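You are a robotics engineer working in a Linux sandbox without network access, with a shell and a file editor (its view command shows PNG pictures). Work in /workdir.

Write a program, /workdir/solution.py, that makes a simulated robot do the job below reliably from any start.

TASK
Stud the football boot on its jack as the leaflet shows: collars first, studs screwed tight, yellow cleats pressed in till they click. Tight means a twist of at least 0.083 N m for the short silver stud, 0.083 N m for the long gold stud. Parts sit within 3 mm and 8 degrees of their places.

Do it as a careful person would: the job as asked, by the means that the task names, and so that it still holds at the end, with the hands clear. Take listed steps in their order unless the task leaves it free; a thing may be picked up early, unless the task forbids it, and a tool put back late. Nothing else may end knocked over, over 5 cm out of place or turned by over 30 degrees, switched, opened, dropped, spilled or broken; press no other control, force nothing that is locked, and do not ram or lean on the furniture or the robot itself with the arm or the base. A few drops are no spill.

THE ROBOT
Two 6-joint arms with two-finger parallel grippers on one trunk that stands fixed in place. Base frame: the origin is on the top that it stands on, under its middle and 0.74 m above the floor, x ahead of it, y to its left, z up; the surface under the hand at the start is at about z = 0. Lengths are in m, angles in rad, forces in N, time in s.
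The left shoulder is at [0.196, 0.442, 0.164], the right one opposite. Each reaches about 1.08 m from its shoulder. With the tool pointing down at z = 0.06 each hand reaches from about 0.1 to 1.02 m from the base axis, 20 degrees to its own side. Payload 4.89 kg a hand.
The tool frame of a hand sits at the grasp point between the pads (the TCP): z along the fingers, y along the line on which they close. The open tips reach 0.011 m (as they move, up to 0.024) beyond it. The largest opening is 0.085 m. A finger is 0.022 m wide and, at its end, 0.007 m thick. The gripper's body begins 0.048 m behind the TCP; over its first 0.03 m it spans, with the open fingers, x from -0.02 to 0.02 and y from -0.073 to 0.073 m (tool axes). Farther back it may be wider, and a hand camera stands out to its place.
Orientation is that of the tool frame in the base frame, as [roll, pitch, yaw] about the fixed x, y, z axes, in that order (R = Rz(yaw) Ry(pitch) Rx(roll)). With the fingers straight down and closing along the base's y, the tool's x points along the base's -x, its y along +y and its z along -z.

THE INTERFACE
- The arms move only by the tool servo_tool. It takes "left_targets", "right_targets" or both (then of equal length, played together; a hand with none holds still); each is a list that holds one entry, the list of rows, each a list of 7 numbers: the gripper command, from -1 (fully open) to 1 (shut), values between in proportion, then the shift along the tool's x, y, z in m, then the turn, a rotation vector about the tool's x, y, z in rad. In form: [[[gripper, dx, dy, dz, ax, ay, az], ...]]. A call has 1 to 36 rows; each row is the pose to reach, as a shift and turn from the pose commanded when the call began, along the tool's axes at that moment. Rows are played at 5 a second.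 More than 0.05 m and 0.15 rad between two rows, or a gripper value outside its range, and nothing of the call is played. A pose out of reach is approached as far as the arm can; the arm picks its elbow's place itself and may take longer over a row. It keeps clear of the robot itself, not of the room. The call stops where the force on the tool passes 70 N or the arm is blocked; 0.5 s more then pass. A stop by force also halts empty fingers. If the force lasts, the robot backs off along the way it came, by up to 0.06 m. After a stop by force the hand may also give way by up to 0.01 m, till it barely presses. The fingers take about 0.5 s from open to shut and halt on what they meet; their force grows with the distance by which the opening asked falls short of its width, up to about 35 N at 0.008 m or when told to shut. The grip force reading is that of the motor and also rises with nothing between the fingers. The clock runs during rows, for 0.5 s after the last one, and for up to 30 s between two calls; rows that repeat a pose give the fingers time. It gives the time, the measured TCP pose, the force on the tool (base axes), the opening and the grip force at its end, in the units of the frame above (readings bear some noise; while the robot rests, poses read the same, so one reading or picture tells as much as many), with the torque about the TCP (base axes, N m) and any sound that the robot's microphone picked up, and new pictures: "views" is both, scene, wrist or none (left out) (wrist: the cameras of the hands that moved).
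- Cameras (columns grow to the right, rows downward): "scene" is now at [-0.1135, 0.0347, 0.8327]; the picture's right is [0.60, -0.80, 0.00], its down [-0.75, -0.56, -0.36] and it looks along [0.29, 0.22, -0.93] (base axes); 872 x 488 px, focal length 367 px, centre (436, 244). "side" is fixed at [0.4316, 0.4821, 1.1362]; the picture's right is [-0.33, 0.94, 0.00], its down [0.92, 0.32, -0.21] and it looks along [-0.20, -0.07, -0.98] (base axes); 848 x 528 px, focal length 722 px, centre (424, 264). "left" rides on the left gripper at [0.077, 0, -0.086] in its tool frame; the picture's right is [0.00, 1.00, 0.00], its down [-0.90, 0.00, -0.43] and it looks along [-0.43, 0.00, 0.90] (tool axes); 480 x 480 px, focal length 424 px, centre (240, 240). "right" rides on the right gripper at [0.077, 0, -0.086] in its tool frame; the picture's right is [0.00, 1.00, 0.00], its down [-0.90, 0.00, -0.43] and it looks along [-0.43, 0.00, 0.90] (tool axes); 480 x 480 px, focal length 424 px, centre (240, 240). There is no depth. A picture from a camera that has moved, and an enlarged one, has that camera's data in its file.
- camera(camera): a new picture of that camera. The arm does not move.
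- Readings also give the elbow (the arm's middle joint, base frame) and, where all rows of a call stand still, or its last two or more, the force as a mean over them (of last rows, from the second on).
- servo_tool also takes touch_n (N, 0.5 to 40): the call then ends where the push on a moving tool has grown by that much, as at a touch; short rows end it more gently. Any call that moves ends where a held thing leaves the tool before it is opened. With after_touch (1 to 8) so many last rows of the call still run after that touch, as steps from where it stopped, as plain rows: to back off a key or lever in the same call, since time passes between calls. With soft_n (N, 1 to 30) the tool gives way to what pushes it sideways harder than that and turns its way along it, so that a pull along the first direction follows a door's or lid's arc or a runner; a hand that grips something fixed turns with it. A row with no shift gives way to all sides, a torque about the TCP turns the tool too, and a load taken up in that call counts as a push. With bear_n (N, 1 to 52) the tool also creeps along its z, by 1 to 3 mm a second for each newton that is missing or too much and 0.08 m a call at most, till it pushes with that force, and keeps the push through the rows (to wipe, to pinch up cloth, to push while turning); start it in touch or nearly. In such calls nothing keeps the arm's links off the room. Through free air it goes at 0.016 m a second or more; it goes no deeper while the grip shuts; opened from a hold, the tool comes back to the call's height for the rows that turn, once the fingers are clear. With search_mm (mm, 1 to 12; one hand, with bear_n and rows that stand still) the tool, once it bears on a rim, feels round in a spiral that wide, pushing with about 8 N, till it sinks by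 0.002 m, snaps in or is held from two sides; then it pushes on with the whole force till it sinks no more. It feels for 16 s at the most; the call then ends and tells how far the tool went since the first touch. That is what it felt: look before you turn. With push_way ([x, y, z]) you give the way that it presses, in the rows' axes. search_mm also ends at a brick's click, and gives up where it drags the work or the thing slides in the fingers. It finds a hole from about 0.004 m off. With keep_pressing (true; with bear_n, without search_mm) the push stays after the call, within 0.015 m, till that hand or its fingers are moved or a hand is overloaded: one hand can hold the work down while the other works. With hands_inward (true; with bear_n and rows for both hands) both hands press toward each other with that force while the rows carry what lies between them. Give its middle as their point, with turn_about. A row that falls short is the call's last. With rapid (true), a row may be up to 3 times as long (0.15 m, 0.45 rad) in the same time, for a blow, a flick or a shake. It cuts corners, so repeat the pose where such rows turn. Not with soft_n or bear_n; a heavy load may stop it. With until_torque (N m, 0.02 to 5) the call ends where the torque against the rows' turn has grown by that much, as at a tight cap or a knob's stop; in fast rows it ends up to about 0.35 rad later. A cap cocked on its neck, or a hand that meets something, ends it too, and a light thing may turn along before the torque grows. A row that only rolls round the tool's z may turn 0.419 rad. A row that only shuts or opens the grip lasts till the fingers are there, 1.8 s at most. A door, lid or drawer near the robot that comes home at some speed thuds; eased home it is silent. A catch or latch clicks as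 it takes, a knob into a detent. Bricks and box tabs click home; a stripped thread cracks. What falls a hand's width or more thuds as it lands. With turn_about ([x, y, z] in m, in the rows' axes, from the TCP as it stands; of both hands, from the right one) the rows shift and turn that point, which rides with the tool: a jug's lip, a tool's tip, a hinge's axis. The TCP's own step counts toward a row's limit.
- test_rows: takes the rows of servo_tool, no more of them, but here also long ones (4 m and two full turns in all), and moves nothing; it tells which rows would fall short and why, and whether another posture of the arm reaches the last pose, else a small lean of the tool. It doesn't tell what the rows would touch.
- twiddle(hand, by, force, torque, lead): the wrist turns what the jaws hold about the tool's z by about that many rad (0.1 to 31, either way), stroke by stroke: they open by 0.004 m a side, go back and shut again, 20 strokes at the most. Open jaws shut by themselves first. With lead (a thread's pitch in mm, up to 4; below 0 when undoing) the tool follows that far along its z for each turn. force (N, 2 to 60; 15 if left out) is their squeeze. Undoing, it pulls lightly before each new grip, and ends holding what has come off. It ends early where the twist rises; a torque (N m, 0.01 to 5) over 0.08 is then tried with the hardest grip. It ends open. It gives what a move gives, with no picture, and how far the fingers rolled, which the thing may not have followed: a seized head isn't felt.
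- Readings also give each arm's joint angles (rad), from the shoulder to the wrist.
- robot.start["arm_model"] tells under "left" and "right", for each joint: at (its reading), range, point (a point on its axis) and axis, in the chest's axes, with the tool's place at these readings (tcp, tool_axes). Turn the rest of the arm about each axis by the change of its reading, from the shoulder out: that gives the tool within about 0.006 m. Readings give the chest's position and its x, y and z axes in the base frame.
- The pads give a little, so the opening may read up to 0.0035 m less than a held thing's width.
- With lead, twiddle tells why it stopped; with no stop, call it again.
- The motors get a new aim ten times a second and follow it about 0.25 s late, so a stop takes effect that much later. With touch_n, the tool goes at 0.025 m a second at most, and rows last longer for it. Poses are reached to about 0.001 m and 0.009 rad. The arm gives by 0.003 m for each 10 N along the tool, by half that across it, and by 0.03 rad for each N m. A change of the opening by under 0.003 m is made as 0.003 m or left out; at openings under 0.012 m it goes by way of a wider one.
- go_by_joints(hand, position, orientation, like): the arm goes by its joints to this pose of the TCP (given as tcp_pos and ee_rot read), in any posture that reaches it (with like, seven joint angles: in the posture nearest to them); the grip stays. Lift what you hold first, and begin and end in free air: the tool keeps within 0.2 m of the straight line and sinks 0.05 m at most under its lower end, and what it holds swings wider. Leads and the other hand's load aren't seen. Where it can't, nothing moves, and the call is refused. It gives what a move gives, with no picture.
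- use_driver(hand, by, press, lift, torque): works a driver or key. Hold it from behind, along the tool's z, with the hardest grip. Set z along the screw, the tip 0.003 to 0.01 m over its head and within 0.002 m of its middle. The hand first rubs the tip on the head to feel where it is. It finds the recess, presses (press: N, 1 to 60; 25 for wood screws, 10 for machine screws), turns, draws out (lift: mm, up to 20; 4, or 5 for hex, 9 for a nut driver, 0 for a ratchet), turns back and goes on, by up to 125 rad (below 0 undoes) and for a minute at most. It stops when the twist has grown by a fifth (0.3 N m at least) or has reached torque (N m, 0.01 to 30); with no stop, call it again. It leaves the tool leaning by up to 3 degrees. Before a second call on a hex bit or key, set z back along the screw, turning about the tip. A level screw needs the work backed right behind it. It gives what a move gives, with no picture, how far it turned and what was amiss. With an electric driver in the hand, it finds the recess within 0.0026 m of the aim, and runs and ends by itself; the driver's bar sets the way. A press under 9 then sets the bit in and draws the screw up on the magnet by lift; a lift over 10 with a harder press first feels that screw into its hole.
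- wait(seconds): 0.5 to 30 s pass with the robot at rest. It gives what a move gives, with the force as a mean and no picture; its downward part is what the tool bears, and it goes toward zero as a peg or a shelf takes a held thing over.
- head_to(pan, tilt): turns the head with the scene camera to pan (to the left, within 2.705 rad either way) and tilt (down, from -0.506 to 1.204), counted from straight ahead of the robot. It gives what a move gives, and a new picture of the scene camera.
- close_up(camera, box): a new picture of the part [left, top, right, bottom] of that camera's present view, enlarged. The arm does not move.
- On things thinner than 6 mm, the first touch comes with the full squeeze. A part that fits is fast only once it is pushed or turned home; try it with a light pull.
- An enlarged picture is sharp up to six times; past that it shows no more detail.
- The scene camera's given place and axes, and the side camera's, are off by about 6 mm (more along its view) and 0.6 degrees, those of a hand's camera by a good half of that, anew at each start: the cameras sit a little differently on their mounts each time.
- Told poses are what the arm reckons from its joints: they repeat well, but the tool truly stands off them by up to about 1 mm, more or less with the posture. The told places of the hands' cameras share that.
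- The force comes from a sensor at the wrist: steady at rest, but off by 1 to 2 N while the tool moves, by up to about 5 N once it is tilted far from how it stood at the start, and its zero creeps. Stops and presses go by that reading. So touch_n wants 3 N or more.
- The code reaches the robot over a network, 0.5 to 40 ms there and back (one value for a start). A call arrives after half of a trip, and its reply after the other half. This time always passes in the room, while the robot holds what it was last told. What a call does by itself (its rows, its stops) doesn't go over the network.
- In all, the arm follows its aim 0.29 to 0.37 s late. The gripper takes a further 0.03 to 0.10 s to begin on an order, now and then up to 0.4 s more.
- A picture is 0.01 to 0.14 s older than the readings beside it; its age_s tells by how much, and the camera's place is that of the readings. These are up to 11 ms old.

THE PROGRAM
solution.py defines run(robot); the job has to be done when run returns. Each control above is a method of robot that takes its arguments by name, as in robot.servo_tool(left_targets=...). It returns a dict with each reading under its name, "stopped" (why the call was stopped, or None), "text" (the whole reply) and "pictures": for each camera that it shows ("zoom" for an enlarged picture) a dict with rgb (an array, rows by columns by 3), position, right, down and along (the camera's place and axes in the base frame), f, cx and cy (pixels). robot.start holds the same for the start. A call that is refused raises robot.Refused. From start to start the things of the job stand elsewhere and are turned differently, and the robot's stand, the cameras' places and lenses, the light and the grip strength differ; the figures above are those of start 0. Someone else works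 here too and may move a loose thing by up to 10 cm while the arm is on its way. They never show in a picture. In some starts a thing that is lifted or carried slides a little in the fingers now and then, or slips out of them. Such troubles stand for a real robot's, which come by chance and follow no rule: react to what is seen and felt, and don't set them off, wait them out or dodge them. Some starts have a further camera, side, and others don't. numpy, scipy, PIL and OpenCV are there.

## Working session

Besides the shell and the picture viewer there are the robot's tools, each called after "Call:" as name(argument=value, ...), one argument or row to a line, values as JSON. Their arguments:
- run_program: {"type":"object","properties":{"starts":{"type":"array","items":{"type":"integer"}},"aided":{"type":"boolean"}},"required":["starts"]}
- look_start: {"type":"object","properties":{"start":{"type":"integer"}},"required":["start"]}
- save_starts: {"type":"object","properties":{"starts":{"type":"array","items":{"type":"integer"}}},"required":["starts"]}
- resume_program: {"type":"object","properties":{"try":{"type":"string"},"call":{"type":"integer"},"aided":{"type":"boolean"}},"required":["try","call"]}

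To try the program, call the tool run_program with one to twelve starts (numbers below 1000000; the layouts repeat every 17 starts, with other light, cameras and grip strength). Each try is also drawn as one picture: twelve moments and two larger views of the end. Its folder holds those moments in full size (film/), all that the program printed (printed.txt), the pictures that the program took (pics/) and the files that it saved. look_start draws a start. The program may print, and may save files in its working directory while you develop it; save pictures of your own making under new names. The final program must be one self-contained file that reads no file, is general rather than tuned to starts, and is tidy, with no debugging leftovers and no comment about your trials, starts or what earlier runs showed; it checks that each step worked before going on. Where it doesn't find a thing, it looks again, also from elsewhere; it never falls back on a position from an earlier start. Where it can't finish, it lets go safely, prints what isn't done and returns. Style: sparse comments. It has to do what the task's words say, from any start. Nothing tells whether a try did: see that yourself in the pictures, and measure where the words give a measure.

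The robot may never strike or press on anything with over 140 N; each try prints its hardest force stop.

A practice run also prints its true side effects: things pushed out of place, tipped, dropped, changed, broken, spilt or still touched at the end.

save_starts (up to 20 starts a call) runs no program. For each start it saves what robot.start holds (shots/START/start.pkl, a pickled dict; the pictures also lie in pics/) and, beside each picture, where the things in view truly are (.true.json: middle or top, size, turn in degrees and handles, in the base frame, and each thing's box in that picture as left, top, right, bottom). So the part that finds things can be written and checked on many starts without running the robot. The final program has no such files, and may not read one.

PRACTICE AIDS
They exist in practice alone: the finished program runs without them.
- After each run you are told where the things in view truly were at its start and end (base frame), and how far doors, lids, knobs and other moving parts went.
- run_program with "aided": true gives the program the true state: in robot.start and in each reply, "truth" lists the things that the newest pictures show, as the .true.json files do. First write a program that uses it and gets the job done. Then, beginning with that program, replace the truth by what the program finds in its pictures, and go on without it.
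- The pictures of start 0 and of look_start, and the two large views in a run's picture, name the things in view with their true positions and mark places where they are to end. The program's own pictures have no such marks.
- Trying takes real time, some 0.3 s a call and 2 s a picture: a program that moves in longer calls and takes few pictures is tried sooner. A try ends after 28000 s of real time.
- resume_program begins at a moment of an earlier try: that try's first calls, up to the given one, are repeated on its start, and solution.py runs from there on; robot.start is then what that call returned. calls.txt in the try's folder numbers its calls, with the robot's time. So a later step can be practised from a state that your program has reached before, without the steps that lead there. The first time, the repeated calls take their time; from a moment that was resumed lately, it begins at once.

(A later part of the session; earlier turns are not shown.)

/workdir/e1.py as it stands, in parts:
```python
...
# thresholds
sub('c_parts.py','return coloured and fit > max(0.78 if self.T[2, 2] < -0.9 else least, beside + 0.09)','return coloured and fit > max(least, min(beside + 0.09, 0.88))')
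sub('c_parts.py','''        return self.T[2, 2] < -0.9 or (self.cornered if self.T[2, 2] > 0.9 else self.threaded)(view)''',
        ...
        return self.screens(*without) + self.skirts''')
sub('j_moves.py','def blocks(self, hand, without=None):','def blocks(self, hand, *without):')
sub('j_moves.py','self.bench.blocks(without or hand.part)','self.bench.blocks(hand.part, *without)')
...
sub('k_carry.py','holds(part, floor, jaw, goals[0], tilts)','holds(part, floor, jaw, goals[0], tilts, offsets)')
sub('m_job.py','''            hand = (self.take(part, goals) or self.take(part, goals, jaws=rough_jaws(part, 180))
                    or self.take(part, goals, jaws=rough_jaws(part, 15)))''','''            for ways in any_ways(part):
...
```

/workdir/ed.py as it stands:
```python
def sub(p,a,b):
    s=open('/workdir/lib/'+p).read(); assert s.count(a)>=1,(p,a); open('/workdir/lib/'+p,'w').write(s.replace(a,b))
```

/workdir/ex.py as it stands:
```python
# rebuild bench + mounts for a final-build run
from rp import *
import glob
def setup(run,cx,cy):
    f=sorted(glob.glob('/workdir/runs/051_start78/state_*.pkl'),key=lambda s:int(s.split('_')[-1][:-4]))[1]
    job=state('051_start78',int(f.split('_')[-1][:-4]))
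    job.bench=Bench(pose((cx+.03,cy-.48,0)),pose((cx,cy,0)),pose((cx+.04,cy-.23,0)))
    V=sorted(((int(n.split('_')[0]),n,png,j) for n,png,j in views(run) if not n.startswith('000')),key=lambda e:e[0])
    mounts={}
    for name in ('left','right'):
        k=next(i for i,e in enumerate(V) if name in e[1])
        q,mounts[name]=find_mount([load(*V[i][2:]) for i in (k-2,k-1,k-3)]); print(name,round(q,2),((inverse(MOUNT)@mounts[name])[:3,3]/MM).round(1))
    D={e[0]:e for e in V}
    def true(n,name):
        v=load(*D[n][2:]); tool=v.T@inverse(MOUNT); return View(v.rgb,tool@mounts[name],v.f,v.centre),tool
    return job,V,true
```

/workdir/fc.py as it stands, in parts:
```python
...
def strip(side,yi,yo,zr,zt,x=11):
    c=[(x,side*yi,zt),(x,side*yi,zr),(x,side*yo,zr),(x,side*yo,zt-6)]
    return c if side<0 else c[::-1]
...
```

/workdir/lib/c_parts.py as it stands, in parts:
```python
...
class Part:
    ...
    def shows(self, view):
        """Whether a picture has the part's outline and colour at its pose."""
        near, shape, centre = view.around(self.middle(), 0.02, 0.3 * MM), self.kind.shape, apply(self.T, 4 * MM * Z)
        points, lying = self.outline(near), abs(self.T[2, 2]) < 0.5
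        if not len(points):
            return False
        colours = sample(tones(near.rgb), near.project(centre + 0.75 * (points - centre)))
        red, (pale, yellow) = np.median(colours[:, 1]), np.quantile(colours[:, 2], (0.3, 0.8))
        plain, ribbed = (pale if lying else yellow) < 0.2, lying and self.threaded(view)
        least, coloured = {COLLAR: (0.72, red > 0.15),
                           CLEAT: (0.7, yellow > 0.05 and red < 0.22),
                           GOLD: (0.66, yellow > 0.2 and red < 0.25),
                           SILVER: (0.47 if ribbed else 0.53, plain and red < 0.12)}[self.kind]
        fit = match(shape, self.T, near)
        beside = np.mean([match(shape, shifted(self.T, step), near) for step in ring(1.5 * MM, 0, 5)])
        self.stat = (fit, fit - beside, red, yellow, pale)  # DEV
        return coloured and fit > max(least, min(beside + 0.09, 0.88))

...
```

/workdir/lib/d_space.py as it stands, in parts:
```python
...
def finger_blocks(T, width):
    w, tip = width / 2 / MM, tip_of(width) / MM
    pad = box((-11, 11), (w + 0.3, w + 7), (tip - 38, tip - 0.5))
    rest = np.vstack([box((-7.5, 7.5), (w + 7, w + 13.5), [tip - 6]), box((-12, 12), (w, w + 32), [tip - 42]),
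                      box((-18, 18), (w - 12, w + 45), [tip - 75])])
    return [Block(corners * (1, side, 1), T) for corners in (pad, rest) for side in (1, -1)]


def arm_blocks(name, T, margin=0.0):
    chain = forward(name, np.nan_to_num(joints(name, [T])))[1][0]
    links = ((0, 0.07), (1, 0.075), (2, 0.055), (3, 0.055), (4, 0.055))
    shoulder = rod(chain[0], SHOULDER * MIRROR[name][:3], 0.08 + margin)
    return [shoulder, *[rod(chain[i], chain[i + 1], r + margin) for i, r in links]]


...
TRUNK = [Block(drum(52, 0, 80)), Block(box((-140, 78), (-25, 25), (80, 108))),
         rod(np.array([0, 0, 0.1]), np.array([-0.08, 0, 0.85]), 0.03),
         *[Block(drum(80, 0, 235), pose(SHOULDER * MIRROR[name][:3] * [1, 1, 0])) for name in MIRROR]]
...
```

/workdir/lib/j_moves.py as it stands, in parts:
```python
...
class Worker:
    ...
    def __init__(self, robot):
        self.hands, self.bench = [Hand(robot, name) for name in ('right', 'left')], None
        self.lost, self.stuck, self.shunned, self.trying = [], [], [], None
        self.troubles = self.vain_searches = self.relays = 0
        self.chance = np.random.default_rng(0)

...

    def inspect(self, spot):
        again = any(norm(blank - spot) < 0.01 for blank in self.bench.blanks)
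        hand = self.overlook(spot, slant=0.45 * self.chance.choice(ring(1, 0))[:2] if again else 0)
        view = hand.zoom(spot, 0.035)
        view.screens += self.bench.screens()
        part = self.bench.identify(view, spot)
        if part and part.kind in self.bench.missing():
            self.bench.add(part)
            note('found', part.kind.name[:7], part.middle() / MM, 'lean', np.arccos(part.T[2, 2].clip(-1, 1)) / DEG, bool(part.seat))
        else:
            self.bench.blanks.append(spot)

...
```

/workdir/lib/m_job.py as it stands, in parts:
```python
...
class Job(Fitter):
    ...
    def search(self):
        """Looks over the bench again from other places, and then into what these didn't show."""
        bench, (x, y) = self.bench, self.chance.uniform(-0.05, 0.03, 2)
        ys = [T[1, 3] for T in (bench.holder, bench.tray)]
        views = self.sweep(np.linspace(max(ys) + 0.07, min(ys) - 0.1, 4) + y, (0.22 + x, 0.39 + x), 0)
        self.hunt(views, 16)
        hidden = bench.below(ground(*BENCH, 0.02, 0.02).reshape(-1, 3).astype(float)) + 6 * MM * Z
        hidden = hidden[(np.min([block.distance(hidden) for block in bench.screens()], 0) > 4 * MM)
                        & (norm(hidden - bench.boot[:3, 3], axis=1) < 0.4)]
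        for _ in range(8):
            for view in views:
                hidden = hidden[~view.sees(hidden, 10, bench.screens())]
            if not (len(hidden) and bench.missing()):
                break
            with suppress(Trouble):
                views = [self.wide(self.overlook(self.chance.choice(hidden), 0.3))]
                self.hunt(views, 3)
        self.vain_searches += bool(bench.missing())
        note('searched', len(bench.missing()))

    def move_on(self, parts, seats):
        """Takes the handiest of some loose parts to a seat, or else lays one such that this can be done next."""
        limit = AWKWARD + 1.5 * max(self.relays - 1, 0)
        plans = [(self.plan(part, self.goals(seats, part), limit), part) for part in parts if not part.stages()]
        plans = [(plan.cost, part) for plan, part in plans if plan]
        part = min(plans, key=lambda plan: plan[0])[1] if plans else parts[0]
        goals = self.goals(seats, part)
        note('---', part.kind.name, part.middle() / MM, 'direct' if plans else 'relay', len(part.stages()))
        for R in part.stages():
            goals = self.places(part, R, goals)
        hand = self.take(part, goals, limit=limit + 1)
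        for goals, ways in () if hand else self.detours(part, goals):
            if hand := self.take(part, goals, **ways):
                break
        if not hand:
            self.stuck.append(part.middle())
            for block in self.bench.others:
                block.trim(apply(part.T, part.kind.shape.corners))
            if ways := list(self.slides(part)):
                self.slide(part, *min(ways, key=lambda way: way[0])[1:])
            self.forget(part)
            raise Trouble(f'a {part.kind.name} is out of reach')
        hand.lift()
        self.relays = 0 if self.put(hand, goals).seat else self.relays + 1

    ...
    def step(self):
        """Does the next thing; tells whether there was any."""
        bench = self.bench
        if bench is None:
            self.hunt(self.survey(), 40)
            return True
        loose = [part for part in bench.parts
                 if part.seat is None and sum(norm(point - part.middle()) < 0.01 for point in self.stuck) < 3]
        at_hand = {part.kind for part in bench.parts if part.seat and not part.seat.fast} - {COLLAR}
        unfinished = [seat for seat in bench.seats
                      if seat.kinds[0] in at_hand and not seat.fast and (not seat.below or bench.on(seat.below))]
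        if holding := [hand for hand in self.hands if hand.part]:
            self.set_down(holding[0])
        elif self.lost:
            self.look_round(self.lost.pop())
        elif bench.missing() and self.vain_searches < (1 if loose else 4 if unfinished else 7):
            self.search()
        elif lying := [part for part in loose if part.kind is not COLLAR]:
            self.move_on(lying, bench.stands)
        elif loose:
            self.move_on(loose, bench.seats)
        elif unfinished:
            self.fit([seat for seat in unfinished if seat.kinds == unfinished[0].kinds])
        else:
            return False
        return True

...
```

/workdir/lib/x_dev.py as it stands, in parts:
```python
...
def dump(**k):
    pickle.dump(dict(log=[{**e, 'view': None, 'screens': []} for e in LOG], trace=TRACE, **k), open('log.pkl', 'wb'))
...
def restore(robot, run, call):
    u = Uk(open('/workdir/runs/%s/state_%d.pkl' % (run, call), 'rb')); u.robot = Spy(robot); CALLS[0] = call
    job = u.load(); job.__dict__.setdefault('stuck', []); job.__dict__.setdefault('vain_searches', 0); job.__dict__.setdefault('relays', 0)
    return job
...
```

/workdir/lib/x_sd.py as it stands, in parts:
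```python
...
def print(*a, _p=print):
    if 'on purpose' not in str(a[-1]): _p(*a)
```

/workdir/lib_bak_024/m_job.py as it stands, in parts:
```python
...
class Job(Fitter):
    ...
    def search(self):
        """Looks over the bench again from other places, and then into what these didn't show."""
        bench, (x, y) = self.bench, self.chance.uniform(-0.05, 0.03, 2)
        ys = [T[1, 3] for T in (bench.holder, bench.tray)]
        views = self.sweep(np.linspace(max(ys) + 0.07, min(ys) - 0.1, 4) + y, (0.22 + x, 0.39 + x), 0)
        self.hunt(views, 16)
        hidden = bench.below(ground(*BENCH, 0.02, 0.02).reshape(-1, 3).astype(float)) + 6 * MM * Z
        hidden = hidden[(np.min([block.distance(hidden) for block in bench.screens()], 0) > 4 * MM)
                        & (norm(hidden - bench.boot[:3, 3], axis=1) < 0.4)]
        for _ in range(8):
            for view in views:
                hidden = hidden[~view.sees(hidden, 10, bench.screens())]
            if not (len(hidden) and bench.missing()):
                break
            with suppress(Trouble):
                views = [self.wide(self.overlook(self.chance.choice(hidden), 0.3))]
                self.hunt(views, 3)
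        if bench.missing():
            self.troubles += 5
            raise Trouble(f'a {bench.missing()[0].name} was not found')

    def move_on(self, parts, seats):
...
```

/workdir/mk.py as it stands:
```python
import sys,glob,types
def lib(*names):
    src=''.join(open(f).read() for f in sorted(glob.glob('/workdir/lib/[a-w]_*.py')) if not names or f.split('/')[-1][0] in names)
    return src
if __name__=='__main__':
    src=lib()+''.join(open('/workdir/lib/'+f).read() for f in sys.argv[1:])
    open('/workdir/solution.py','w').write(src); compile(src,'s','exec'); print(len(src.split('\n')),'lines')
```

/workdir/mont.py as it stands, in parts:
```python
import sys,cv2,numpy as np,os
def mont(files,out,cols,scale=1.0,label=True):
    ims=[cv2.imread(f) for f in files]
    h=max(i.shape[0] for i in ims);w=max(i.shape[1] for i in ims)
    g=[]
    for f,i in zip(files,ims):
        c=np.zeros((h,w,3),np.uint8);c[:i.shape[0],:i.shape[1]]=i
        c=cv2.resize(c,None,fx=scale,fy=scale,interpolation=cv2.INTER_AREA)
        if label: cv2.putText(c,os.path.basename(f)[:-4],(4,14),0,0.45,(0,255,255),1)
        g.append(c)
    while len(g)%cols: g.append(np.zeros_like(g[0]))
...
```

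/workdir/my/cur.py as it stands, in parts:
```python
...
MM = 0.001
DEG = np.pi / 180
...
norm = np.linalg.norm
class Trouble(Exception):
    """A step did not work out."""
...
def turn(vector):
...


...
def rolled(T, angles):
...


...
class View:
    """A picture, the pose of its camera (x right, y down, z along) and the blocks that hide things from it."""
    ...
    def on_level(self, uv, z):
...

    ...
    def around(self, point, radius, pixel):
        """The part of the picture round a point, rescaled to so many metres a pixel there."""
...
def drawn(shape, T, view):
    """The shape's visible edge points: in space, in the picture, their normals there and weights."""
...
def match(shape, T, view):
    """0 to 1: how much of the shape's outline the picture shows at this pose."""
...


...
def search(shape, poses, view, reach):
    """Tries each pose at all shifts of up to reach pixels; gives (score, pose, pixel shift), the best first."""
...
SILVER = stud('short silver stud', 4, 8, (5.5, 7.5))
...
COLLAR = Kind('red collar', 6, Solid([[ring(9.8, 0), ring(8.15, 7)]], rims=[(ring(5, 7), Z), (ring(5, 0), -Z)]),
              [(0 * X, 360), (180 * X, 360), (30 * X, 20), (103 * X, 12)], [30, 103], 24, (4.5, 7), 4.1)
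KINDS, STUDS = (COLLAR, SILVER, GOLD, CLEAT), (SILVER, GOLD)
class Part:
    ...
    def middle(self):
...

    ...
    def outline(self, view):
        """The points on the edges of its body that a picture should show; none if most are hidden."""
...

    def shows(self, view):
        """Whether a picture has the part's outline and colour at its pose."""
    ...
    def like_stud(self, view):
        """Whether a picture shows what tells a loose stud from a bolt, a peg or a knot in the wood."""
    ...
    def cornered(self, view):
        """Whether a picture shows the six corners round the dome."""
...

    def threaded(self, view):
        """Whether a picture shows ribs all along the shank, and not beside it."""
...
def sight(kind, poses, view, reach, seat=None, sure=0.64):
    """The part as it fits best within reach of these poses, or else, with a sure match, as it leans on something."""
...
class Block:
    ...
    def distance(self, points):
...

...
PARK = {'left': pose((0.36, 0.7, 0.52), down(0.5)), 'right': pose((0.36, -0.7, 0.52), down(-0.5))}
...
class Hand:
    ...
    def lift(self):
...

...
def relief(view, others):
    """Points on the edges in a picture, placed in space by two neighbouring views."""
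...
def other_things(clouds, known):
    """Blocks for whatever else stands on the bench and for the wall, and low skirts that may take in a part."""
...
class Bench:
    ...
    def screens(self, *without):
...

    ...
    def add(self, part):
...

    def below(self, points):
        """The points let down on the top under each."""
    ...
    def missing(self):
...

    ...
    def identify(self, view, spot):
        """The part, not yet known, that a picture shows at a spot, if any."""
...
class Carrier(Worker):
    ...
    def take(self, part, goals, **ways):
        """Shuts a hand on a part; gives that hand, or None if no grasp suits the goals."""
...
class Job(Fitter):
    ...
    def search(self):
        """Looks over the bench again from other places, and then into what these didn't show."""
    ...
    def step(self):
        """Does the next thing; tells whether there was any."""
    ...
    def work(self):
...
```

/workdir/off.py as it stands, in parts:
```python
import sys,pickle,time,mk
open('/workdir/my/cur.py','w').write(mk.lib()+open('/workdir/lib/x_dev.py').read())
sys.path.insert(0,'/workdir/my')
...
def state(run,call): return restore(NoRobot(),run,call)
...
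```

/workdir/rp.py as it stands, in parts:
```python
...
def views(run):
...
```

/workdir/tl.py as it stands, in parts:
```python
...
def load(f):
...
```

```bash
cd /workdir && cat > e18.py <<'E'
from ex import *
job,V,true=setup('056_start157',.365,.29)
job=state('057_start157',113); b=job.bench; b.parts=[]; rng=np.random.default_rng(0)
print([(type(o).__name__,(o.low/MM).round(),(o.high/MM).round()) for o in b.others+b.skirts if o.distance(np.array([[.38,-.53,.02]]))[0]<.03])
def rep(n,p,v):
    near_=v.around(p.middle(),.02,.3*MM)
    print(n,p.kind.name,p.T[2,2].round(2),p.shows(v),np.round(getattr(p,'stat',0),2),p.kind in STUDS and (p.like_stud(v),p.cornered(v),p.threaded(v)),[round(float(match(p.kind.shape,T,near_)),2) for T in rolled(p.T,[0,30*DEG])],(p.middle()/MM).round(1))
for n in (105,108,110,241):
  for K in KINDS:
    v,tool=true(n,'right'); spot=v.on_level(np.array([240.,240]),.006); v.screens+=b.screens()
    laid=[K.laid(R,b.below(spot)) for R in K.rests]
    p=sight(K,laid,v,.011,None,.77)
    rep(n,p,v)
for n,_,png,j in V:
    if 85<n<245 and j['f']>600: v=load(png,j); print(n,(v.on_level(np.array([240.,240]),.006)/MM).round()[:2],end='; ')
E
python3 e18.py
```

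```text
left 0.9 [-0.3  2.1 -2.6]
right 0.91 [3.1 1.3 5.2]
[('Heap', array([ 359., -543.,   -5.]), array([ 400., -512.,   33.])), ('Heap', array([ 359., -549.,   -2.]), array([ 399., -508.,   30.]))]
105 red collar 0.68 False 0 False [0.95, 0.95] [ 381.  -533.     7.3]
105 short silver stud 1.0 False 0 (np.False_, np.False_, np.False_) [0.0, 0.0] [ 381.  -530.9   11. ]
105 long gold stud 0.0 False 0 (np.False_, np.True_, np.False_) [0.46, 0.0] [ 383.7 -531.7    6.5]
105 yellow cleat 1.0 False 0 False [0.54, 0.31] [ 383.6 -538.1    8.8]
108 red collar 0.69 False 0 False [0.94, 0.94] [ 379.7 -532.     7.3]
108 short silver stud 1.0 False 0 (np.False_, np.False_, np.False_) [0.0, 0.0] [ 383.2 -528.4   11. ]
108 long gold stud 1.0 False 0 (np.False_, np.False_, np.False_) [0.0, 0.0] [ 383.2 -528.4   13.5]
108 yellow cleat 1.0 False 0 False [0.69, 0.44] [ 383.5 -537.5    8.8]
110 red collar 0.78 False 0 False [0.89, 0.89] [ 382.9 -532.7    7.6]
110 short silver stud 1.0 False 0 (np.False_, np.False_, np.False_) [0.0, 0.0] [ 377.9 -529.5   11. ]
110 long gold stud 1.0 False 0 (np.False_, np.False_, np.False_) [0.0, 0.0] [ 376.7 -528.9   13.5]
110 yellow cleat -0.1 False 0 False [0.8, 0.75] [ 383.6 -533.1    3.9]
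241 red collar 1.0 False 0 False [0.0, 0.0] [ 380.1 -541.5    3.5]
241 short silver stud 1.0 False 0 (np.False_, np.False_, np.False_) [0.0, 0.0] [ 379.9 -531.9   11. ]
241 long gold stud 1.0 False 0 (np.False_, np.False_, np.False_) [0.0, 0.0] [ 379.7 -527.4   13.5]
241 yellow cleat 0.0 False 0 False [0.0, 0.0] [ 381.9 -539.3    4.3]
93 [467. -34.]; 95 [ 532. -228.]; 98 [ 581. -265.]; 100 [ 273. -430.]; 103 [ 291. -530.]; 105 [ 372. -531.]; 108 [ 385. -543.]; 110 [ 384. -524.]; 113 [ 253. -215.]; 115 [336. 241.]; 118 [373. 241.]; 120 [399. 287.]; 121 [398. 344.]; 122 [334. 289.]; 124 [346. 339.]; 127 [190.  77.]; 129 [242.  54.]; 132 [307. -43.]; 136 [468. -31.]; 148 [ 413. -209.]; 153 [ 428. -210.]; 160 [ 461. -105.]; 169 [ 459. -148.]; 173 [ 530. -229.]; 185 [ 413. -212.]; 187 [ 403. -205.]; 194 [ 415. -282.]; 203 [ 399. -252.]; 206 [ 581. -265.]; 218 [ 330. -171.]; 221 [ 318. -168.]; 227 [ 461. -163.]; 236 [ 459. -199.]; 241 [ 379. -530.]; 
```

```bash
cd /workdir && sed -n 1,75p lib/d_space.py; cat > e18.py <<'E'
from ex import *
job,V,true=setup('056_start157',.365,.29)
b=job.bench; rng=np.random.default_rng(0)
W=[(n,'left' if 'left' in nm else 'right') for n,nm,png,j in V if n<90 and ('left' in nm or 'right' in nm)]
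print(W)
vs=[]
for n,h in W[:len(W)//3*3]:
    v,tool=true(n,h); o='left' if h=='right' else 'right'
    v.screens=[*finger_blocks(tool,.085),*arm_blocks(h,tool),*arm_blocks(o,PARK[o]),*TRUNK]; vs.append(v)
clouds=[relief(vs[i],vs[i+1:i+3]) for i in range(0,len(vs),3)]
b.others,b.skirts=other_things(clouds,[*TRUNK,*b.fixtures])
print([(type(o).__name__,(o.low/MM).round(),(o.high/MM).round()) for o in b.others+b.skirts if o.distance(np.array([[.38,-.53,.02]]))[0]<.03])
def rep(n,p,v):
    near_=v.around(p.middle(),.02,.3*MM)
    print(n,p.kind.name,p.T[2,2].round(2),p.shows(v),np.round(getattr(p,'stat',0),2),p.kind in STUDS and (p.like_stud(v),p.cornered(v),p.threaded(v)),[round(float(match(p.kind.shape,T,near_)),2) for T in rolled(p.T,[0,30*DEG])],(p.middle()/MM).round(1),len(p.outline(v)),len(p.outline(View(v.rgb,v.T,v.f,v.centre))))
for n in (105,108,110):
  for k in range(5):
    v,tool=true(n,'right'); spot=v.on_level(np.array([240.,240]),.006)+np.r_[rng.normal(0,1*MM,2),0]*(k>0); v.screens+=b.screens()
    p=b.identify(v,spot)
    if p: rep(n,p,v)
E
python3 e18.py
```

```text
# --------------------------------------------------------------- obstacles

WAYS = unit(np.array([d for d in itertools.product(range(-2, 3), repeat=3) if np.gcd.reduce(d) == 1], float))
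FAR = 0.03


class Block:
    """A convex obstacle: the hull of some corners, grown by a margin."""

    def __init__(self, corners, T=np.eye(4), margin=0.0):
        hull = ConvexHull(corners)
        corners = apply(T, hull.points[hull.vertices])
        normals = np.unique(np.vstack([WAYS, hull.equations[:, :3]]).round(4), axis=0) @ T[:3, :3].T
        self.normals, self.offsets = np.float32(normals.T), np.float32((corners @ normals.T).max(0) + margin)
        self.low, self.high = corners.min(0) - margin, corners.max(0) + margin

    def distance(self, points):
        return (np.float32(points) @ self.normals - self.offsets).max(-1)

    def trim(self, points):
        """Pulls in the face just behind which these points lie, as they are known to be outside."""
        heights = (points @ self.normals - self.offsets).min(0)
        if -7 * MM < heights.max() < 0:
            self.offsets[heights.argmax()] += heights.max()

    def hides(self, points, eye):
        hidden, rays, middle = np.zeros(len(points), bool), points - eye, (self.low + self.high) / 2 - eye
        share = (rays @ middle / (rays * rays).sum(1)).clip(0, 1)
        near = norm(share[:, None] * rays - middle, axis=1) < norm(self.high - self.low) / 2
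        start, end = (np.float32(p) @ self.normals - self.offsets for p in (points[near], eye))
        t, entering = start / (start - end + np.float32(1e-12)), end < start
        hidden[near] = np.where(entering, t, 0).max(1).clip(0) < np.where(entering, 1, t).min(1).clip(None, 1)
        return hidden


class Heap(Block):
    """An obstacle from some points down to the bench."""

    def __init__(self, points, margin):
        super().__init__(np.vstack([points, points * [1, 1, 0]]), margin=margin)
        self.points = points


def box(x, y, z):
    return np.array(list(itertools.product(x, y, z)), float) * MM


def drum(radius, low, high, n=12):
    return np.vstack([ring(radius, low, n), ring(radius, high, n)]) * MM


def rod(a, b, radius):
    return Block(np.vstack([end + radius * WAYS[::3] for end in (a, b)]), margin=0.1 * radius)


def room(blocks, balls):
    """For each set of balls (n, m, 4): its least clearance, and how crowded it is."""
    least, crowding = np.full(len(balls), FAR), np.zeros(len(balls))
    points, radii = balls[..., :3], balls[..., 3]
    low, high = points - radii[..., None] - FAR, points + radii[..., None] + FAR
    lowest, highest = low.min((0, 1)), high.max((0, 1))
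    for block in blocks:
        if (lowest > block.high).any() or (highest < block.low).any():
            continue
        near = ((low < block.high) & (high > block.low)).all(-1)
        clear = np.full(near.shape, FAR)
        clear[near] = block.distance(points[near]) - radii[near]
        least = np.minimum(least, clear.min(1))
        for group in (clear[:, :PAD_BALLS], clear[:, PAD_BALLS:]):
            crowding += np.exp(-group.min(1).clip(0) / (4 * MM))
    return least, crowding


left 0.9 [-0.3  2.1 -2.6]
right 0.91 [3.1 1.3 5.2]
[(11, 'left'), (13, 'left'), (15, 'left'), (18, 'left'), (20, 'left'), (22, 'left'), (24, 'left'), (27, 'left'), (29, 'left'), (31, 'left'), (33, 'left'), (36, 'left'), (45, 'right'), (48, 'right'), (50, 'right'), (53, 'right'), (55, 'right'), (57, 'right'), (60, 'right'), (62, 'right'), (64, 'right'), (66, 'right'), (69, 'right'), (71, 'right'), (74, 'right'), (76, 'right'), (78, 'right'), (80, 'right'), (83, 'right'), (85, 'right'), (88, 'right')]
[('Heap', array([ 360., -553.,   -2.]), array([ 403., -509.,   26.]))]
```

```bash
cd /workdir && cat > e18.py <<'E'
from ex import *
job,V,true=setup('056_start157',.365,.29)
b=job.bench; rng=np.random.default_rng(0)
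def rep(n,p,v):
    near_=v.around(p.middle(),.02,.3*MM)
    print(n,p.kind.name,p.T[2,:3].round(2),p.shows(v),np.round(getattr(p,'stat',0),2),p.kind in STUDS and (bool(p.like_stud(v)),bool(p.cornered(v)),bool(p.threaded(v))),(p.middle()/MM).round(1))
out=[]
for n in (105,108,110,241):
  for K in KINDS:
   for lying in (0,1):
    v,tool=true(n,'right'); spot=v.on_level(np.array([240.,240]),.006)
    laid=[K.laid(R,b.below(spot)) for R in K.rests]
    p=sight(K,[T for T in laid if (abs(T[2,2])<.5)==lying],v,.011,None,.6)
    rep(n,p,v)
    if p.shows(v):
        img=v.rgb[...,::-1].copy()
        for u in drawn(p.kind.shape,p.T,v)[1]: cv2.circle(img,tuple(np.int32(u)),1,(0,0,255),-1)
        cv2.imwrite(f'my/c{n}_{K.name[:5].strip()}{lying}.png'.replace(' ',''),img)
E
rm -f my/c1*.png my/c2*.png; python3 e18.py; ls my/c[12]*_*.png
```

```text
left 0.9 [-0.3  2.1 -2.6]
right 0.91 [3.1 1.3 5.2]
105 red collar [ 0.04 -0.13  0.99] False [0.59 0.07 0.01 0.11 0.06] False [ 382.6 -529.3    3.5]
105 red collar [ 0.16  0.99 -0.05] False [0.6  0.08 0.03 0.19 0.1 ] False [ 383.8 -519.7    9.4]
105 short silver stud [0. 0. 1.] False [0.6  0.09 0.   0.08 0.06] (False, False, False) [ 380.2 -530.5   11. ]
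105 short silver stud [0. 1. 0.] False [0.5  0.07 0.   0.1  0.06] (False, False, False) [ 380.9 -531.2    6.5]
105 long gold stud [0. 0. 1.] False [0.61 0.09 0.   0.08 0.06] (False, False, False) [ 380.1 -530.4   13.5]
105 long gold stud [0. 1. 0.] False [0.53 0.09 0.01 0.09 0.06] (False, False, False) [ 385.1 -532.5    6.5]
105 yellow cleat [ 0. -0.  1.] False [0.47 0.07 0.   0.13 0.01] False [ 378.4 -519.4    8.8]
105 yellow cleat [-0.  1.  0.] False [ 0.5   0.05 -0.    0.09  0.06] False [ 384.5 -529.4    4.3]
108 red collar [0.01 0.07 1.  ] False [ 0.68  0.07 -0.01  0.06  0.05] False [ 381.2 -526.8    3.5]
108 red collar [-0.3   0.94 -0.12] False [0.61 0.05 0.08 0.55 0.1 ] False [ 378.3 -536.7    9.1]
108 short silver stud [ 0. -0.  1.] False [ 0.66  0.09 -0.01  0.06  0.05] (False, False, False) [ 382.9 -529.6   11. ]
108 short silver stud [0. 1. 0.] True [ 0.55  0.09 -0.01  0.06  0.05] (False, True, False) [ 381.3 -525.9    6.5]
108 long gold stud [ 0. -0.  1.] False [ 0.67  0.09 -0.01  0.06  0.05] (False, False, False) [ 382.9 -529.5   13.5]
108 long gold stud [-0.  1.  0.] False [ 0.56  0.09 -0.01  0.06  0.05] (False, True, False) [ 383.9 -524.5    6.5]
108 yellow cleat [ 0. -0.  1.] False [0.54 0.1  0.09 0.57 0.13] False [ 383.7 -538.     8.8]
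108 yellow cleat [0. 1. 0.] False [ 0.52  0.07 -0.01  0.33  0.05] False [ 380.3 -527.1    4.2]
110 red collar [-0.03  0.45  0.89] False [0.57 0.13 0.06 0.35 0.05] False [ 386.1 -529.7    8. ]
110 red collar [ 0.12  0.94 -0.33] False [ 0.59  0.15 -0.01  0.3   0.05] False [ 385.6 -529.6    8.4]
110 short silver stud [0. 0. 1.] False [ 0.58  0.12 -0.01  0.61  0.05] (False, False, False) [ 378.2 -529.    11. ]
110 short silver stud [0. 1. 0.] False [0.47 0.1  0.07 0.33 0.05] (False, False, False) [ 385.  -527.     6.5]
110 long gold stud [-0.  0.  1.] False [0.57 0.11 0.03 0.62 0.05] (False, False, False) [ 376.7 -529.    13.5]
110 long gold stud [0. 1. 0.] False [0.46 0.1  0.06 0.35 0.05] (False, False, False) [ 385.1 -524.4    6.5]
110 yellow cleat [-0.  0.  1.] False [0.48 0.08 0.09 0.62 0.23] False [ 379.5 -519.9    8.8]
110 yellow cleat [0. 1. 0.] False [0.5  0.09 0.11 0.62 0.52] False [ 381.7 -531.1    4.2]
241 red collar [-0.   -0.1  -0.99] False [0.61 0.19 0.11 0.47 0.31] False [ 380.3 -536.4    3.5]
241 red collar [ 0.05  0.93 -0.38] False [0.58 0.15 0.12 0.49 0.41] False [ 379.9 -537.8    8.2]
241 short silver stud [-0. -0.  1.] False [0.54 0.09 0.12 0.48 0.39] (False, False, False) [ 379.9 -531.8   11. ]
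241 short silver stud [0. 1. 0.] False [0.5  0.1  0.08 0.59 0.1 ] (False, False, False) [ 387.2 -530.2    6.5]
241 long gold stud [ 0. -0.  1.] False [0.48 0.06 0.11 0.5  0.37] (False, False, False) [ 379.7 -527.6   13.5]
241 long gold stud [0. 1. 0.] False [0.46 0.07 0.12 0.48 0.41] (False, False, False) [ 384.8 -534.7    6.5]
241 yellow cleat [-0.  0.  1.] False [0.44 0.08 0.12 0.6  0.46] False [ 380.3 -539.     8.9]
241 yellow cleat [0. 1. 0.] False [0.47 0.09 0.12 0.53 0.43] False [ 381.7 -539.7    4.3]
my/c108_short1.png
```

```bash
cd /workdir && cat runs/0[345]*/notes.txt | grep "recheck short" | python3 -c "
import sys,re,numpy as np
R=[]
for l in sys.stdin:
    m=re.search(r'\[([^\]]*)\]',l)
    try: a=[float(x) for x in m.group(1).split(',')]
    except: continue
    if len(a)==5: R.append(a)
R=np.array(R); print(len(R))
for i,n in enumerate(('fit','margin','red','yellow','pale')): print(n,np.quantile(R[:,i],[0,.002,.01,.05,.5,.95,.99,.998,1]))
print(R[R[:,3]>30])
"
```

```text
492
fit [12.    13.964 55.82  63.    71.    77.    81.    90.    90.   ]
margin [ 2.     2.982 13.91  18.    25.    32.    34.    36.    36.   ]
red [-9. -9. -8. -6. -1.  2.  3.  4.  4.]
yellow [-5.    -3.036 -2.    -2.     5.    10.    11.    12.198 23.   ]
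pale [-9.    -8.018 -7.    -5.     1.     6.     8.     9.     9.   ]
[]
```

```bash
cd /workdir && python3 - <<'E'
from ed import sub
sub('c_parts.py', """        plain, ribbed = (pale if lying else yellow) < 0.2, lying and self.threaded(view)
""", """        fit = match(shape, self.T, near)
        plain, ribbed = (pale if lying and fit > 0.6 else yellow) < 0.2, lying and self.threaded(view)
""")
sub('c_parts.py', """        fit = match(shape, self.T, near)
        beside =""", """        beside =""")
sub('j_moves.py', "self.lost, self.stuck, self.shunned, self.trying", "self.lost, self.misses, self.shunned, self.trying")
sub('j_moves.py', """    def inspect(self, spot):
""", """    def doubtful(self, part):
        \"\"\"Whether taking a part at its place has failed so often that it may be something else.\"\"\"
        return not part.seat and sum(norm(point - part.middle()) < 0.015 for point in self.misses) > 2

    def inspect(self, spot):
""")
sub('j_moves.py', "if part and part.kind in self.bench.missing():", "if part and part.kind in self.bench.missing() and not self.doubtful(part):")
sub('m_job.py', """        self.vain_searches += bool(bench.missing())
""", """        if bench.missing():
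            self.vain_searches += 1
            self.lost, self.misses = self.lost + self.misses[-3:], []
""")
sub('m_job.py', """        hand = self.take(part, goals, limit=limit + 1)
""", """        self.misses.append(part.middle())
        hand = self.take(part, goals, limit=limit + 1)
""")
sub('m_job.py', """            self.stuck.append(part.middle())
""", "")
sub('m_job.py', """        hand.lift()
        self.relays""", """        self.misses.pop()
        hand.lift()
        self.relays""")
sub('m_job.py', """        loose = [part for part in bench.parts
                 if part.seat is None and sum(norm(point - part.middle()) < 0.01 for point in self.stuck) < 3]
""", """        bench.parts = [part for part in bench.parts if not self.doubtful(part)]
        loose = [part for part in bench.parts if not part.seat]
""")
sub('x_dev.py', "setdefault('stuck', [])", "setdefault('misses', [])")
E
grep -n "stuck" lib/[a-w]_*.py
```

```text
lib/l_fit.py:17:        stuck = rolls[arm_room(hand.name, rolled(self.tool, rolls), gripper_balls(0.02), blocks)[0] < MM]
lib/l_fit.py:18:        self.low, self.high = stuck[stuck < 0].max() + 10 * DEG, stuck[stuck > 0].min() - 10 * DEG
```

```bash
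cd /workdir && cat > lib/x_t7.py <<'E'

def run(robot):
    job = Job(robot)
    job.step()
    real = [p for p in job.bench.parts if p.kind is SILVER][-1]
    job.bench.parts.remove(real)
    fake = Part(SILVER, SILVER.laid(turn(-20 * DEG * Z) @ turn(90 * DEG * X), np.array([0.376, -0.537, 0])))
    job.bench.add(fake); job.bench.parts.sort(key=lambda p: p is not fake)
    job.bench.others = [o for o in job.bench.others if not (isinstance(o, Heap) and o.distance(fake.middle()) < 0)]
    recheck = Job.recheck
    Job.recheck = lambda self, hand, part, view=None: None if part is fake else recheck(self, hand, part, view)
    move_on = Job.move_on
    def mo(self, parts, seats):
        if len([p for p in self.bench.parts if p.kind is SILVER and p.seat]) == 4 or parts[0].kind is COLLAR: raise KeyboardInterrupt
        move_on(self, [fake] if fake in parts else parts, seats)
    Job.move_on = mo
    try:
        job.work()
    except KeyboardInterrupt:
        pass
    except Exception:
        traceback.print_exc()
    print('troubles', job.troubles, 'calls', CALLS[0]); dump()
E
python3 mk.py x_dev.py x_t7.py
```

```text
2157 lines
```

Call:
run_program(
  starts=[157],
)

```text
start 157: the program ran to its end; ended at 784 s after 426 calls; force stops 0; side effects: none; picture: runs/058_start157/film.png
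truly, at the start (base frame, m): red stud collar middle [0.335, 0.24, 0.02], turned -90.0 degrees; red stud collar middle [0.336, 0.289, 0.02], turned -86.0 degrees; red stud collar middle [0.351, 0.34, 0.015], turned -85.0 degrees; red stud collar middle [0.373, 0.247, 0.012], turned -107.0 degrees; red stud collar middle [0.395, 0.29, 0.02], turned -90.0 degrees; red stud collar middle [0.395, 0.34, 0.02], turned -90.0 degrees; short silver stud middle [0.256, -0.211, 0.006], turned 65.0 degrees; short silver stud middle [0.243, 0.053, 0.006], turned -64.0 degrees; short silver stud middle [0.308, -0.043, 0.006], turned -49.0 degrees; short silver stud middle [0.551, -0.177, 0.006], turned -169.0 degrees; long gold stud middle [0.19, 0.082, 0.006], turned 112.0 degrees; long gold stud middle [0.53, -0.227, 0.006], turned -8.0 degrees; yellow cleat middle [0.584, -0.267, 0.004], turned -77.0 degrees; yellow cleat middle [0.471, -0.033, 0.004], turned 162.0 degrees; leaflet middle [0.619, 0.067, 0.133], turned -91.0 degrees; small brush wheel middle [0.395, -0.405, 0.017], turned -90.0 degrees
truly, at the end (base frame, m): red stud collar middle [0.335, 0.24, 0.02], turned -90.0 degrees; red stud collar middle [0.336, 0.289, 0.02], turned -86.0 degrees; red stud collar middle [0.351, 0.34, 0.015], turned -85.0 degrees; red stud collar middle [0.373, 0.247, 0.012], turned -107.0 degrees; red stud collar middle [0.395, 0.29, 0.02], turned -90.0 degrees; red stud collar middle [0.395, 0.34, 0.02], turned -90.0 degrees; short silver stud middle [0.335, -0.24, 0.016], turned 135.0 degrees; short silver stud middle [0.395, -0.24, 0.016], turned -74.0 degrees; short silver stud middle [0.335, -0.19, 0.016], turned -72.0 degrees; short silver stud middle [0.334, -0.139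, 0.016], turned 134.0 degrees; long gold stud middle [0.395, -0.14, 0.019], turned -75.0 degrees; long gold stud middle [0.395, -0.19, 0.019], turned 149.0 degrees; yellow cleat middle [0.455, -0.215, 0.019], turned -90.0 degrees; yellow cleat middle [0.346, -0.161, 0.02], turned 85.0 degrees; small brush wheel middle [0.395, -0.405, 0.017], turned -90.0 degrees; steel flange middle [0.275, -0.43, 0.004], turned -90.0 degrees
Held up: the fingers missed a short silver stud
Held up: a yellow cleat is not where it should be
troubles 2 calls 426
```

```bash
cd /workdir && grep -v "probe\|STATE" runs/058_start157/notes.txt | awk '$1>110' | head -24 | cut -c1-170; grep -B8 -A8 "TROUBLE a yellow" runs/058_start157/notes.txt | cut -c1-170
```

```text
115 found short s [551.2,-176.7,6.5] lean 90.00 False
115 --- short silver stud [376.,-537.,6.5] relay 0
120 pick right cost 4.87 tilt -4.92 w 14.77 0.00 [-0.5,-0.8,0.5]
120 TROUBLE the fingers missed a short silver stud
165 found short s [551.4,-176.7,6.5] lean 90.00 False
165 searched 0
165 --- yellow cleat [470.3,-32.6,4.3] relay 0
168 recheck yellow  [83.,33.,3.,63.,61.] [-0.2,0.,0.] 0.08
171 pick right cost 7.34 tilt 55.00 w 17.70 17.50 [-0.4,-1.8,3.8]
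175 put lift 0.12 [-0.1,0.,-0.2] [-0.1,-1.7,4.5] tilt 54.72 [419.,-212.4,20.2]
179 found yellow  [416.2,-211.6,20.3] lean 90.00 False
179 --- yellow cleat [416.2,-211.6,20.3] direct 0
183 recheck yellow  [13.,3.,-11.,-4.,-4.] [-0.7,-5.3,-0.] 13.27
183 TROUBLE a yellow cleat is not where it should be
215 found yellow  [345.6,-160.4,20.3] lean 90.00 False
215 searched 0
215 --- long gold stud [529.9,-226.,6.5] relay 0
218 recheck long go [82.,32.,11.,60.,48.] [0.2,-0.2,-0.] 0.03
221 pick right cost 2.63 tilt 0.00 w 15.00 14.90 [0.1,-0.3,1.4]
225 put lift 0.00 [0.1,0.,-0.1] [0.2,-0.5,1.9] tilt 0.00 [413.8,-166.7,22.5]
229 found long go [416.1,-168.,22.5] lean 90.00 False
229 --- long gold stud [416.1,-168.,22.5] direct 0
231 recheck long go [85.,30.,10.,59.,50.] [0.1,-0.5,-0.] 0.28
234 pick right cost 3.75 tilt 65.00 w 15.00 14.90 [-0.6,-1.9,3.]
168 recheck yellow  [83.,33.,3.,63.,61.] [-0.2,0.,0.] 0.08
171 pick right cost 7.34 tilt 55.00 w 17.70 17.50 [-0.4,-1.8,3.8]
175 put lift 0.12 [-0.1,0.,-0.2] [-0.1,-1.7,4.5] tilt 54.72 [419.,-212.4,20.2]
177 STATE  t 298.20 MB 273
179 found yellow  [416.2,-211.6,20.3] lean 90.00 False
179 STATE  t 300.40 MB 273
179 --- yellow cleat [416.2,-211.6,20.3] direct 0
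183 recheck yellow  [13.,3.,-11.,-4.,-4.] [-0.7,-5.3,-0.] 13.27
183 TROUBLE a yellow cleat is not where it should be
183 STATE  t 314.60 MB 273
188 STATE  t 322.00 MB 273
194 STATE  t 339.50 MB 273
215 found yellow  [345.6,-160.4,20.3] lean 90.00 False
215 searched 0
215 STATE  t 377.10 MB 273
215 --- long gold stud [529.9,-226.,6.5] relay 0
218 recheck long go [82.,32.,11.,60.,48.] [0.2,-0.2,-0.] 0.03
```

```bash
cd /workdir && cat > lib/x_t7.py <<'E'

def run(robot):
    job = Job(robot)
    job.step()
    victim = [p for p in job.bench.parts if p.kind is SILVER][-1]; at = victim.middle(); n = [0]
    take = Job.take
    def tk(self, part, goals, **k):
        if norm(part.middle() - at) < 0.01:
            n[0] += 1
            if n[0] > 3: raise KeyboardInterrupt
            raise Trouble('fake')
        return take(self, part, goals, **k)
    Job.take = tk
    move_on = Job.move_on
    Job.move_on = lambda self, parts, seats: move_on(self, [p for p in parts if norm(p.middle() - at) < 0.01] or parts, seats)
    try:
        job.work()
    except KeyboardInterrupt:
        pass
    except Exception:
        traceback.print_exc()
    print('troubles', job.troubles, 'calls', CALLS[0], job.vain_searches, job.misses, job.lost); print(''.join(list(open('notes.txt'))[-14:]))
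E
python3 mk.py x_dev.py x_t7.py
```

```text
2156 lines
```

Call:
run_program(
  starts=[155],
)

```text
start 155: the program ran to its end; ended at 424 s after 210 calls; force stops 0; side effects: none; picture: runs/059_start155/film.png
truly, at the start (base frame, m): red stud collar middle [0.285, 0.44, 0.02], turned -90.0 degrees; red stud collar middle [0.298, 0.496, 0.016], turned -93.0 degrees; red stud collar middle [0.304, 0.542, 0.012], turned -92.0 degrees; red stud collar middle [0.345, 0.44, 0.02], turned -90.0 degrees; red stud collar middle [0.345, 0.489, 0.02], turned -83.0 degrees; red stud collar middle [0.342, 0.525, 0.016], turned -95.0 degrees; short silver stud middle [0.2, 0.079, 0.006], turned 95.0 degrees; short silver stud middle [0.206, 0.228, 0.006], turned -37.0 degrees; short silver stud middle [0.088, 0.008, 0.006], turned 117.0 degrees; short silver stud middle [0.22, 0.015, 0.006], turned 134.0 degrees; long gold stud middle [0.326, 0.132, 0.006], turned 68.0 degrees; long gold stud middle [0.399, -0.112, 0.006], turned -61.0 degrees; yellow cleat middle [0.464, -0.086, 0.004], turned -174.0 degrees; yellow cleat middle [0.415, 0.178, 0.004], turned 32.0 degrees; leaflet middle [0.591, 0.242, 0.133], turned -89.0 degrees
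truly, at the end (base frame, m): red stud collar middle [0.285, 0.44, 0.02], turned -90.0 degrees; red stud collar middle [0.298, 0.496, 0.016], turned -93.0 degrees; red stud collar middle [0.304, 0.542, 0.012], turned -92.0 degrees; red stud collar middle [0.345, 0.44, 0.02], turned -90.0 degrees; red stud collar middle [0.345, 0.489, 0.02], turned -83.0 degrees; red stud collar middle [0.342, 0.525, 0.016], turned -95.0 degrees; short silver stud middle [0.2, 0.079, 0.006], turned 95.0 degrees; short silver stud middle [0.206, 0.228, 0.006], turned -37.0 degrees; short silver stud middle [0.088, 0.008, 0.006], turned 117.0 degrees; short silver stud middle [0.22, 0.015, 0.006], turned 134.0 degrees; long gold stud middle [0.326, 0.132, 0.006], turned 68.0 degrees; long gold stud middle [0.399, -0.112, 0.006], turned -61.0 degrees; yellow cleat middle [0.464, -0.086, 0.004], turned -174.0 degrees; yellow cleat middle [0.415, 0.178, 0.004], turned 32.0 degrees; leaflet middle [0.591, 0.242, 0.133], turned -89.0 degrees
Held up: fake
Held up: fake
Held up: fake
troubles 3 calls 210 1 [array([0.2061, 0.2287, 0.0065])] []
95 STATE  t 152.10 MB 266
95 --- short silver stud [205.9,228.6,6.5] relay 0
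95 TROUBLE fake
95 STATE  t 152.10 MB 266
95 --- short silver stud [205.9,228.6,6.5] relay 0
95 TROUBLE fake
95 STATE  t 152.10 MB 266
208 searched 1
208 STATE  t 416.10 MB 266
210 found short s [206.1,228.7,6.5] lean 90.00 False
210 STATE  t 423.90 MB 266
210 STATE  t 423.90 MB 266
210 STATE  t 423.90 MB 266
210 --- short silver stud [206.1,228.7,6.5] relay 0
```

```bash
cd /workdir && cp -r lib lib_bak_060 && python3 fin.py /workdir/solution.py >/dev/null && cp solution.py my/final_060.py && grep -nE "note\(|DEV|pickle|open\(|truth|traceback" solution.py; for s in 155 158; do echo $s; grep " camera" runs/056_start$s/calls.txt | awk '$1>80{printf "%s(%d) ", $1,$2}'; echo; done
```

```text
155
145(259) 158(292) 170(322) 172(324) 174(326) 176(328) 178(330) 180(332) 183(341) 185(343) 400(830) 
158
153(289) 156(295) 372(765) 799(1470) 808(1490) 820(1514) 822(1516) 824(1518) 826(1520) 828(1523) 830(1525) 835(1536) 837(1537) 873(1633) 881(1653) 887(1669) 896(1690) 902(1704) 910(1723) 918(1744) 927(1770) 935(1792) 937(1794) 939(1797) 941(1798) 943(1801) 945(1803) 949(1812) 951(1814) 988(1924) 999(1959) 1006(1970) 1013(1983) 1019(1996) 1026(2009) 1030(2019) 1032(2023) 1040(2038) 1042(2040) 1044(2042) 1046(2044) 1048(2046) 1050(2048) 1053(2057) 1055(2059) 1090(2148) 1099(2173) 1107(2194) 1116(2220) 1124(2238) 1131(2254) 1139(2278) 1145(2291) 1153(2311) 1155(2312) 1157(2315) 1159(2316) 1161(2319) 1163(2321) 1166(2329) 1168(2331) 1205(2435) 1213(2453) 1220(2467) 1227(2482) 1234(2496) 1243(2522) 1661(3100) 
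```

View /workdir/runs/056_start158/film.png

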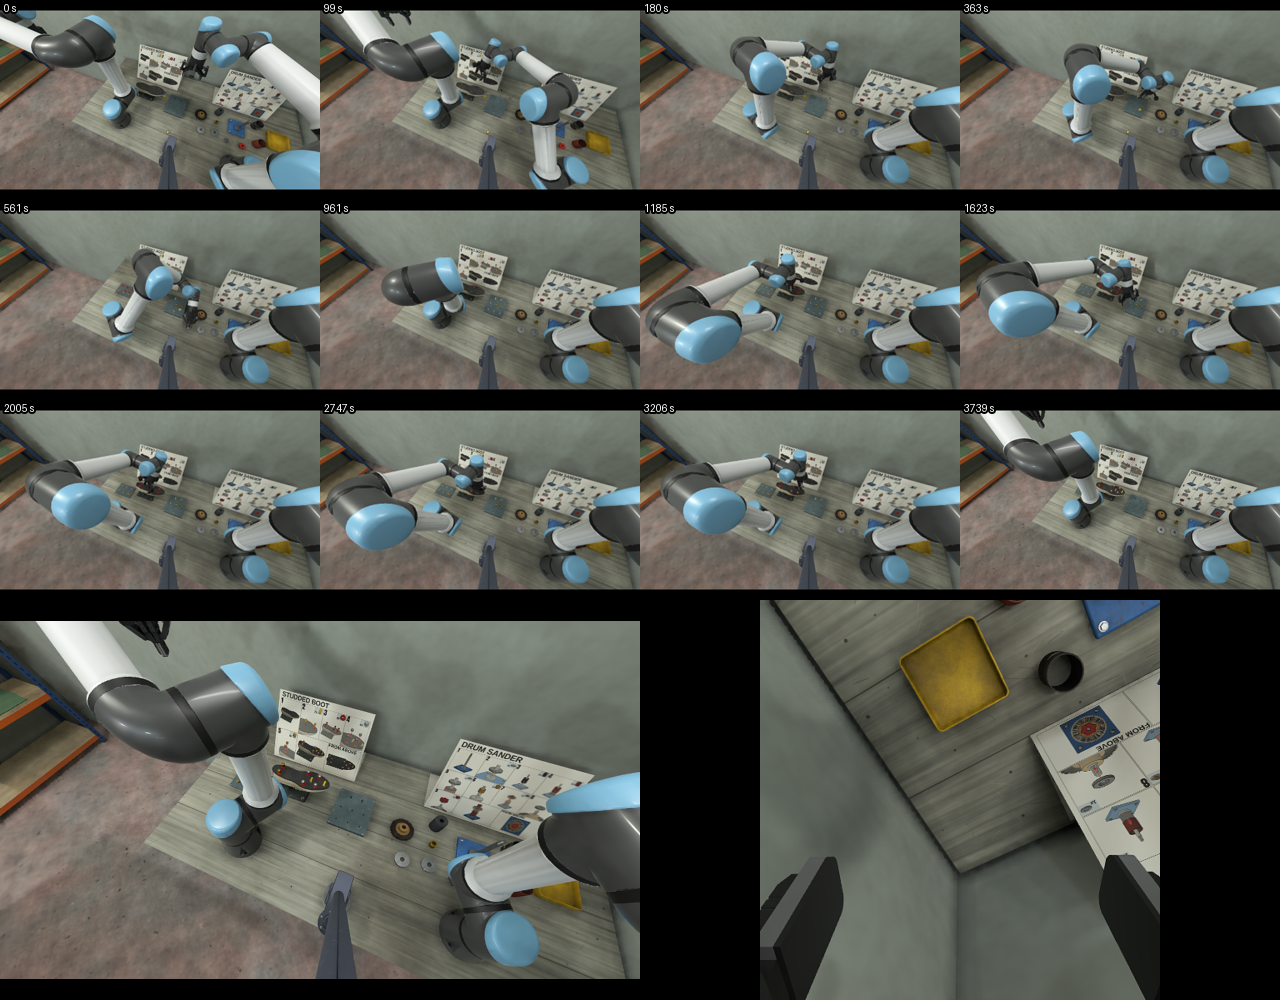

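```bash
cd /workdir && cat > e19.py <<'E'
from rp import *
run='056_start158'
calls=[l.split() for l in open(f'runs/{run}/calls.txt') if 'camera' in l or 'close_up' in l]
V=sorted(((int(n.split('_')[0]),n,png,j) for n,png,j in views(run) if not n.startswith('000')),key=lambda e:e[0])
print(len(calls),len(V))
for c,(n,nm,png,j) in zip(calls,V):
    k=int(c[0])
    if 785<k<812 or 1645<k<1690:
        v=load(png,j); print(k,nm,(v.on_level(np.array([240.,240]),.124)/MM).round()[:2],(v.on_level(np.array([240.,240]),.01)/MM).round()[:2])
E
python3 e19.py
```

```text
378 378
791 848_zoom [336.  12.] [280.  11.]
798 856_zoom [320.  47.] [318.  47.]
799 857_left [321.  46.] [320.  46.]
800 858_zoom [298.  86.] [281. 113.]
801 859_zoom [362.  41.] [391.  36.]
802 860_zoom [380.  71.] [421.  88.]
803 861_zoom [362.  70.] [391.  86.]
805 863_zoom [333.  20.] [331.  19.]
807 865_zoom [376. 225.] [375. 225.]
808 866_left [377. 224.] [376. 224.]
810 868_zoom [289. 305.] [287. 305.]
1655 1727_zoom [394.  -4.] [339.  13.]
1660 1732_zoom [345.  11.] [344.  12.]
1661 1733_left [345.   9.] [344.   9.]
1662 1734_zoom [345.  71.] [344. 115.]
1664 1736_zoom [310. -34.] [308. -33.]
1666 1738_zoom [252.  27.] [251.  28.]
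1668 1740_zoom [336. -15.] [335.  25.]
1671 1743_zoom [315.  67.] [343.  16.]
1682 1754_zoom [257. 103.] [281.  77.]
1685 1757_zoom [280.  26.] [278.  87.]
```

```bash
cd /workdir && d=runs/056_start158/pics; python3 mont.py my/m158.png 4 0.66 $d/848_zoom.png $d/857_left.png $d/863_zoom.png $d/1727_zoom.png $d/1732_zoom.png $d/1733_left.png $d/1740_zoom.png $d/1743_zoom.png
```

```text
(no output)
```

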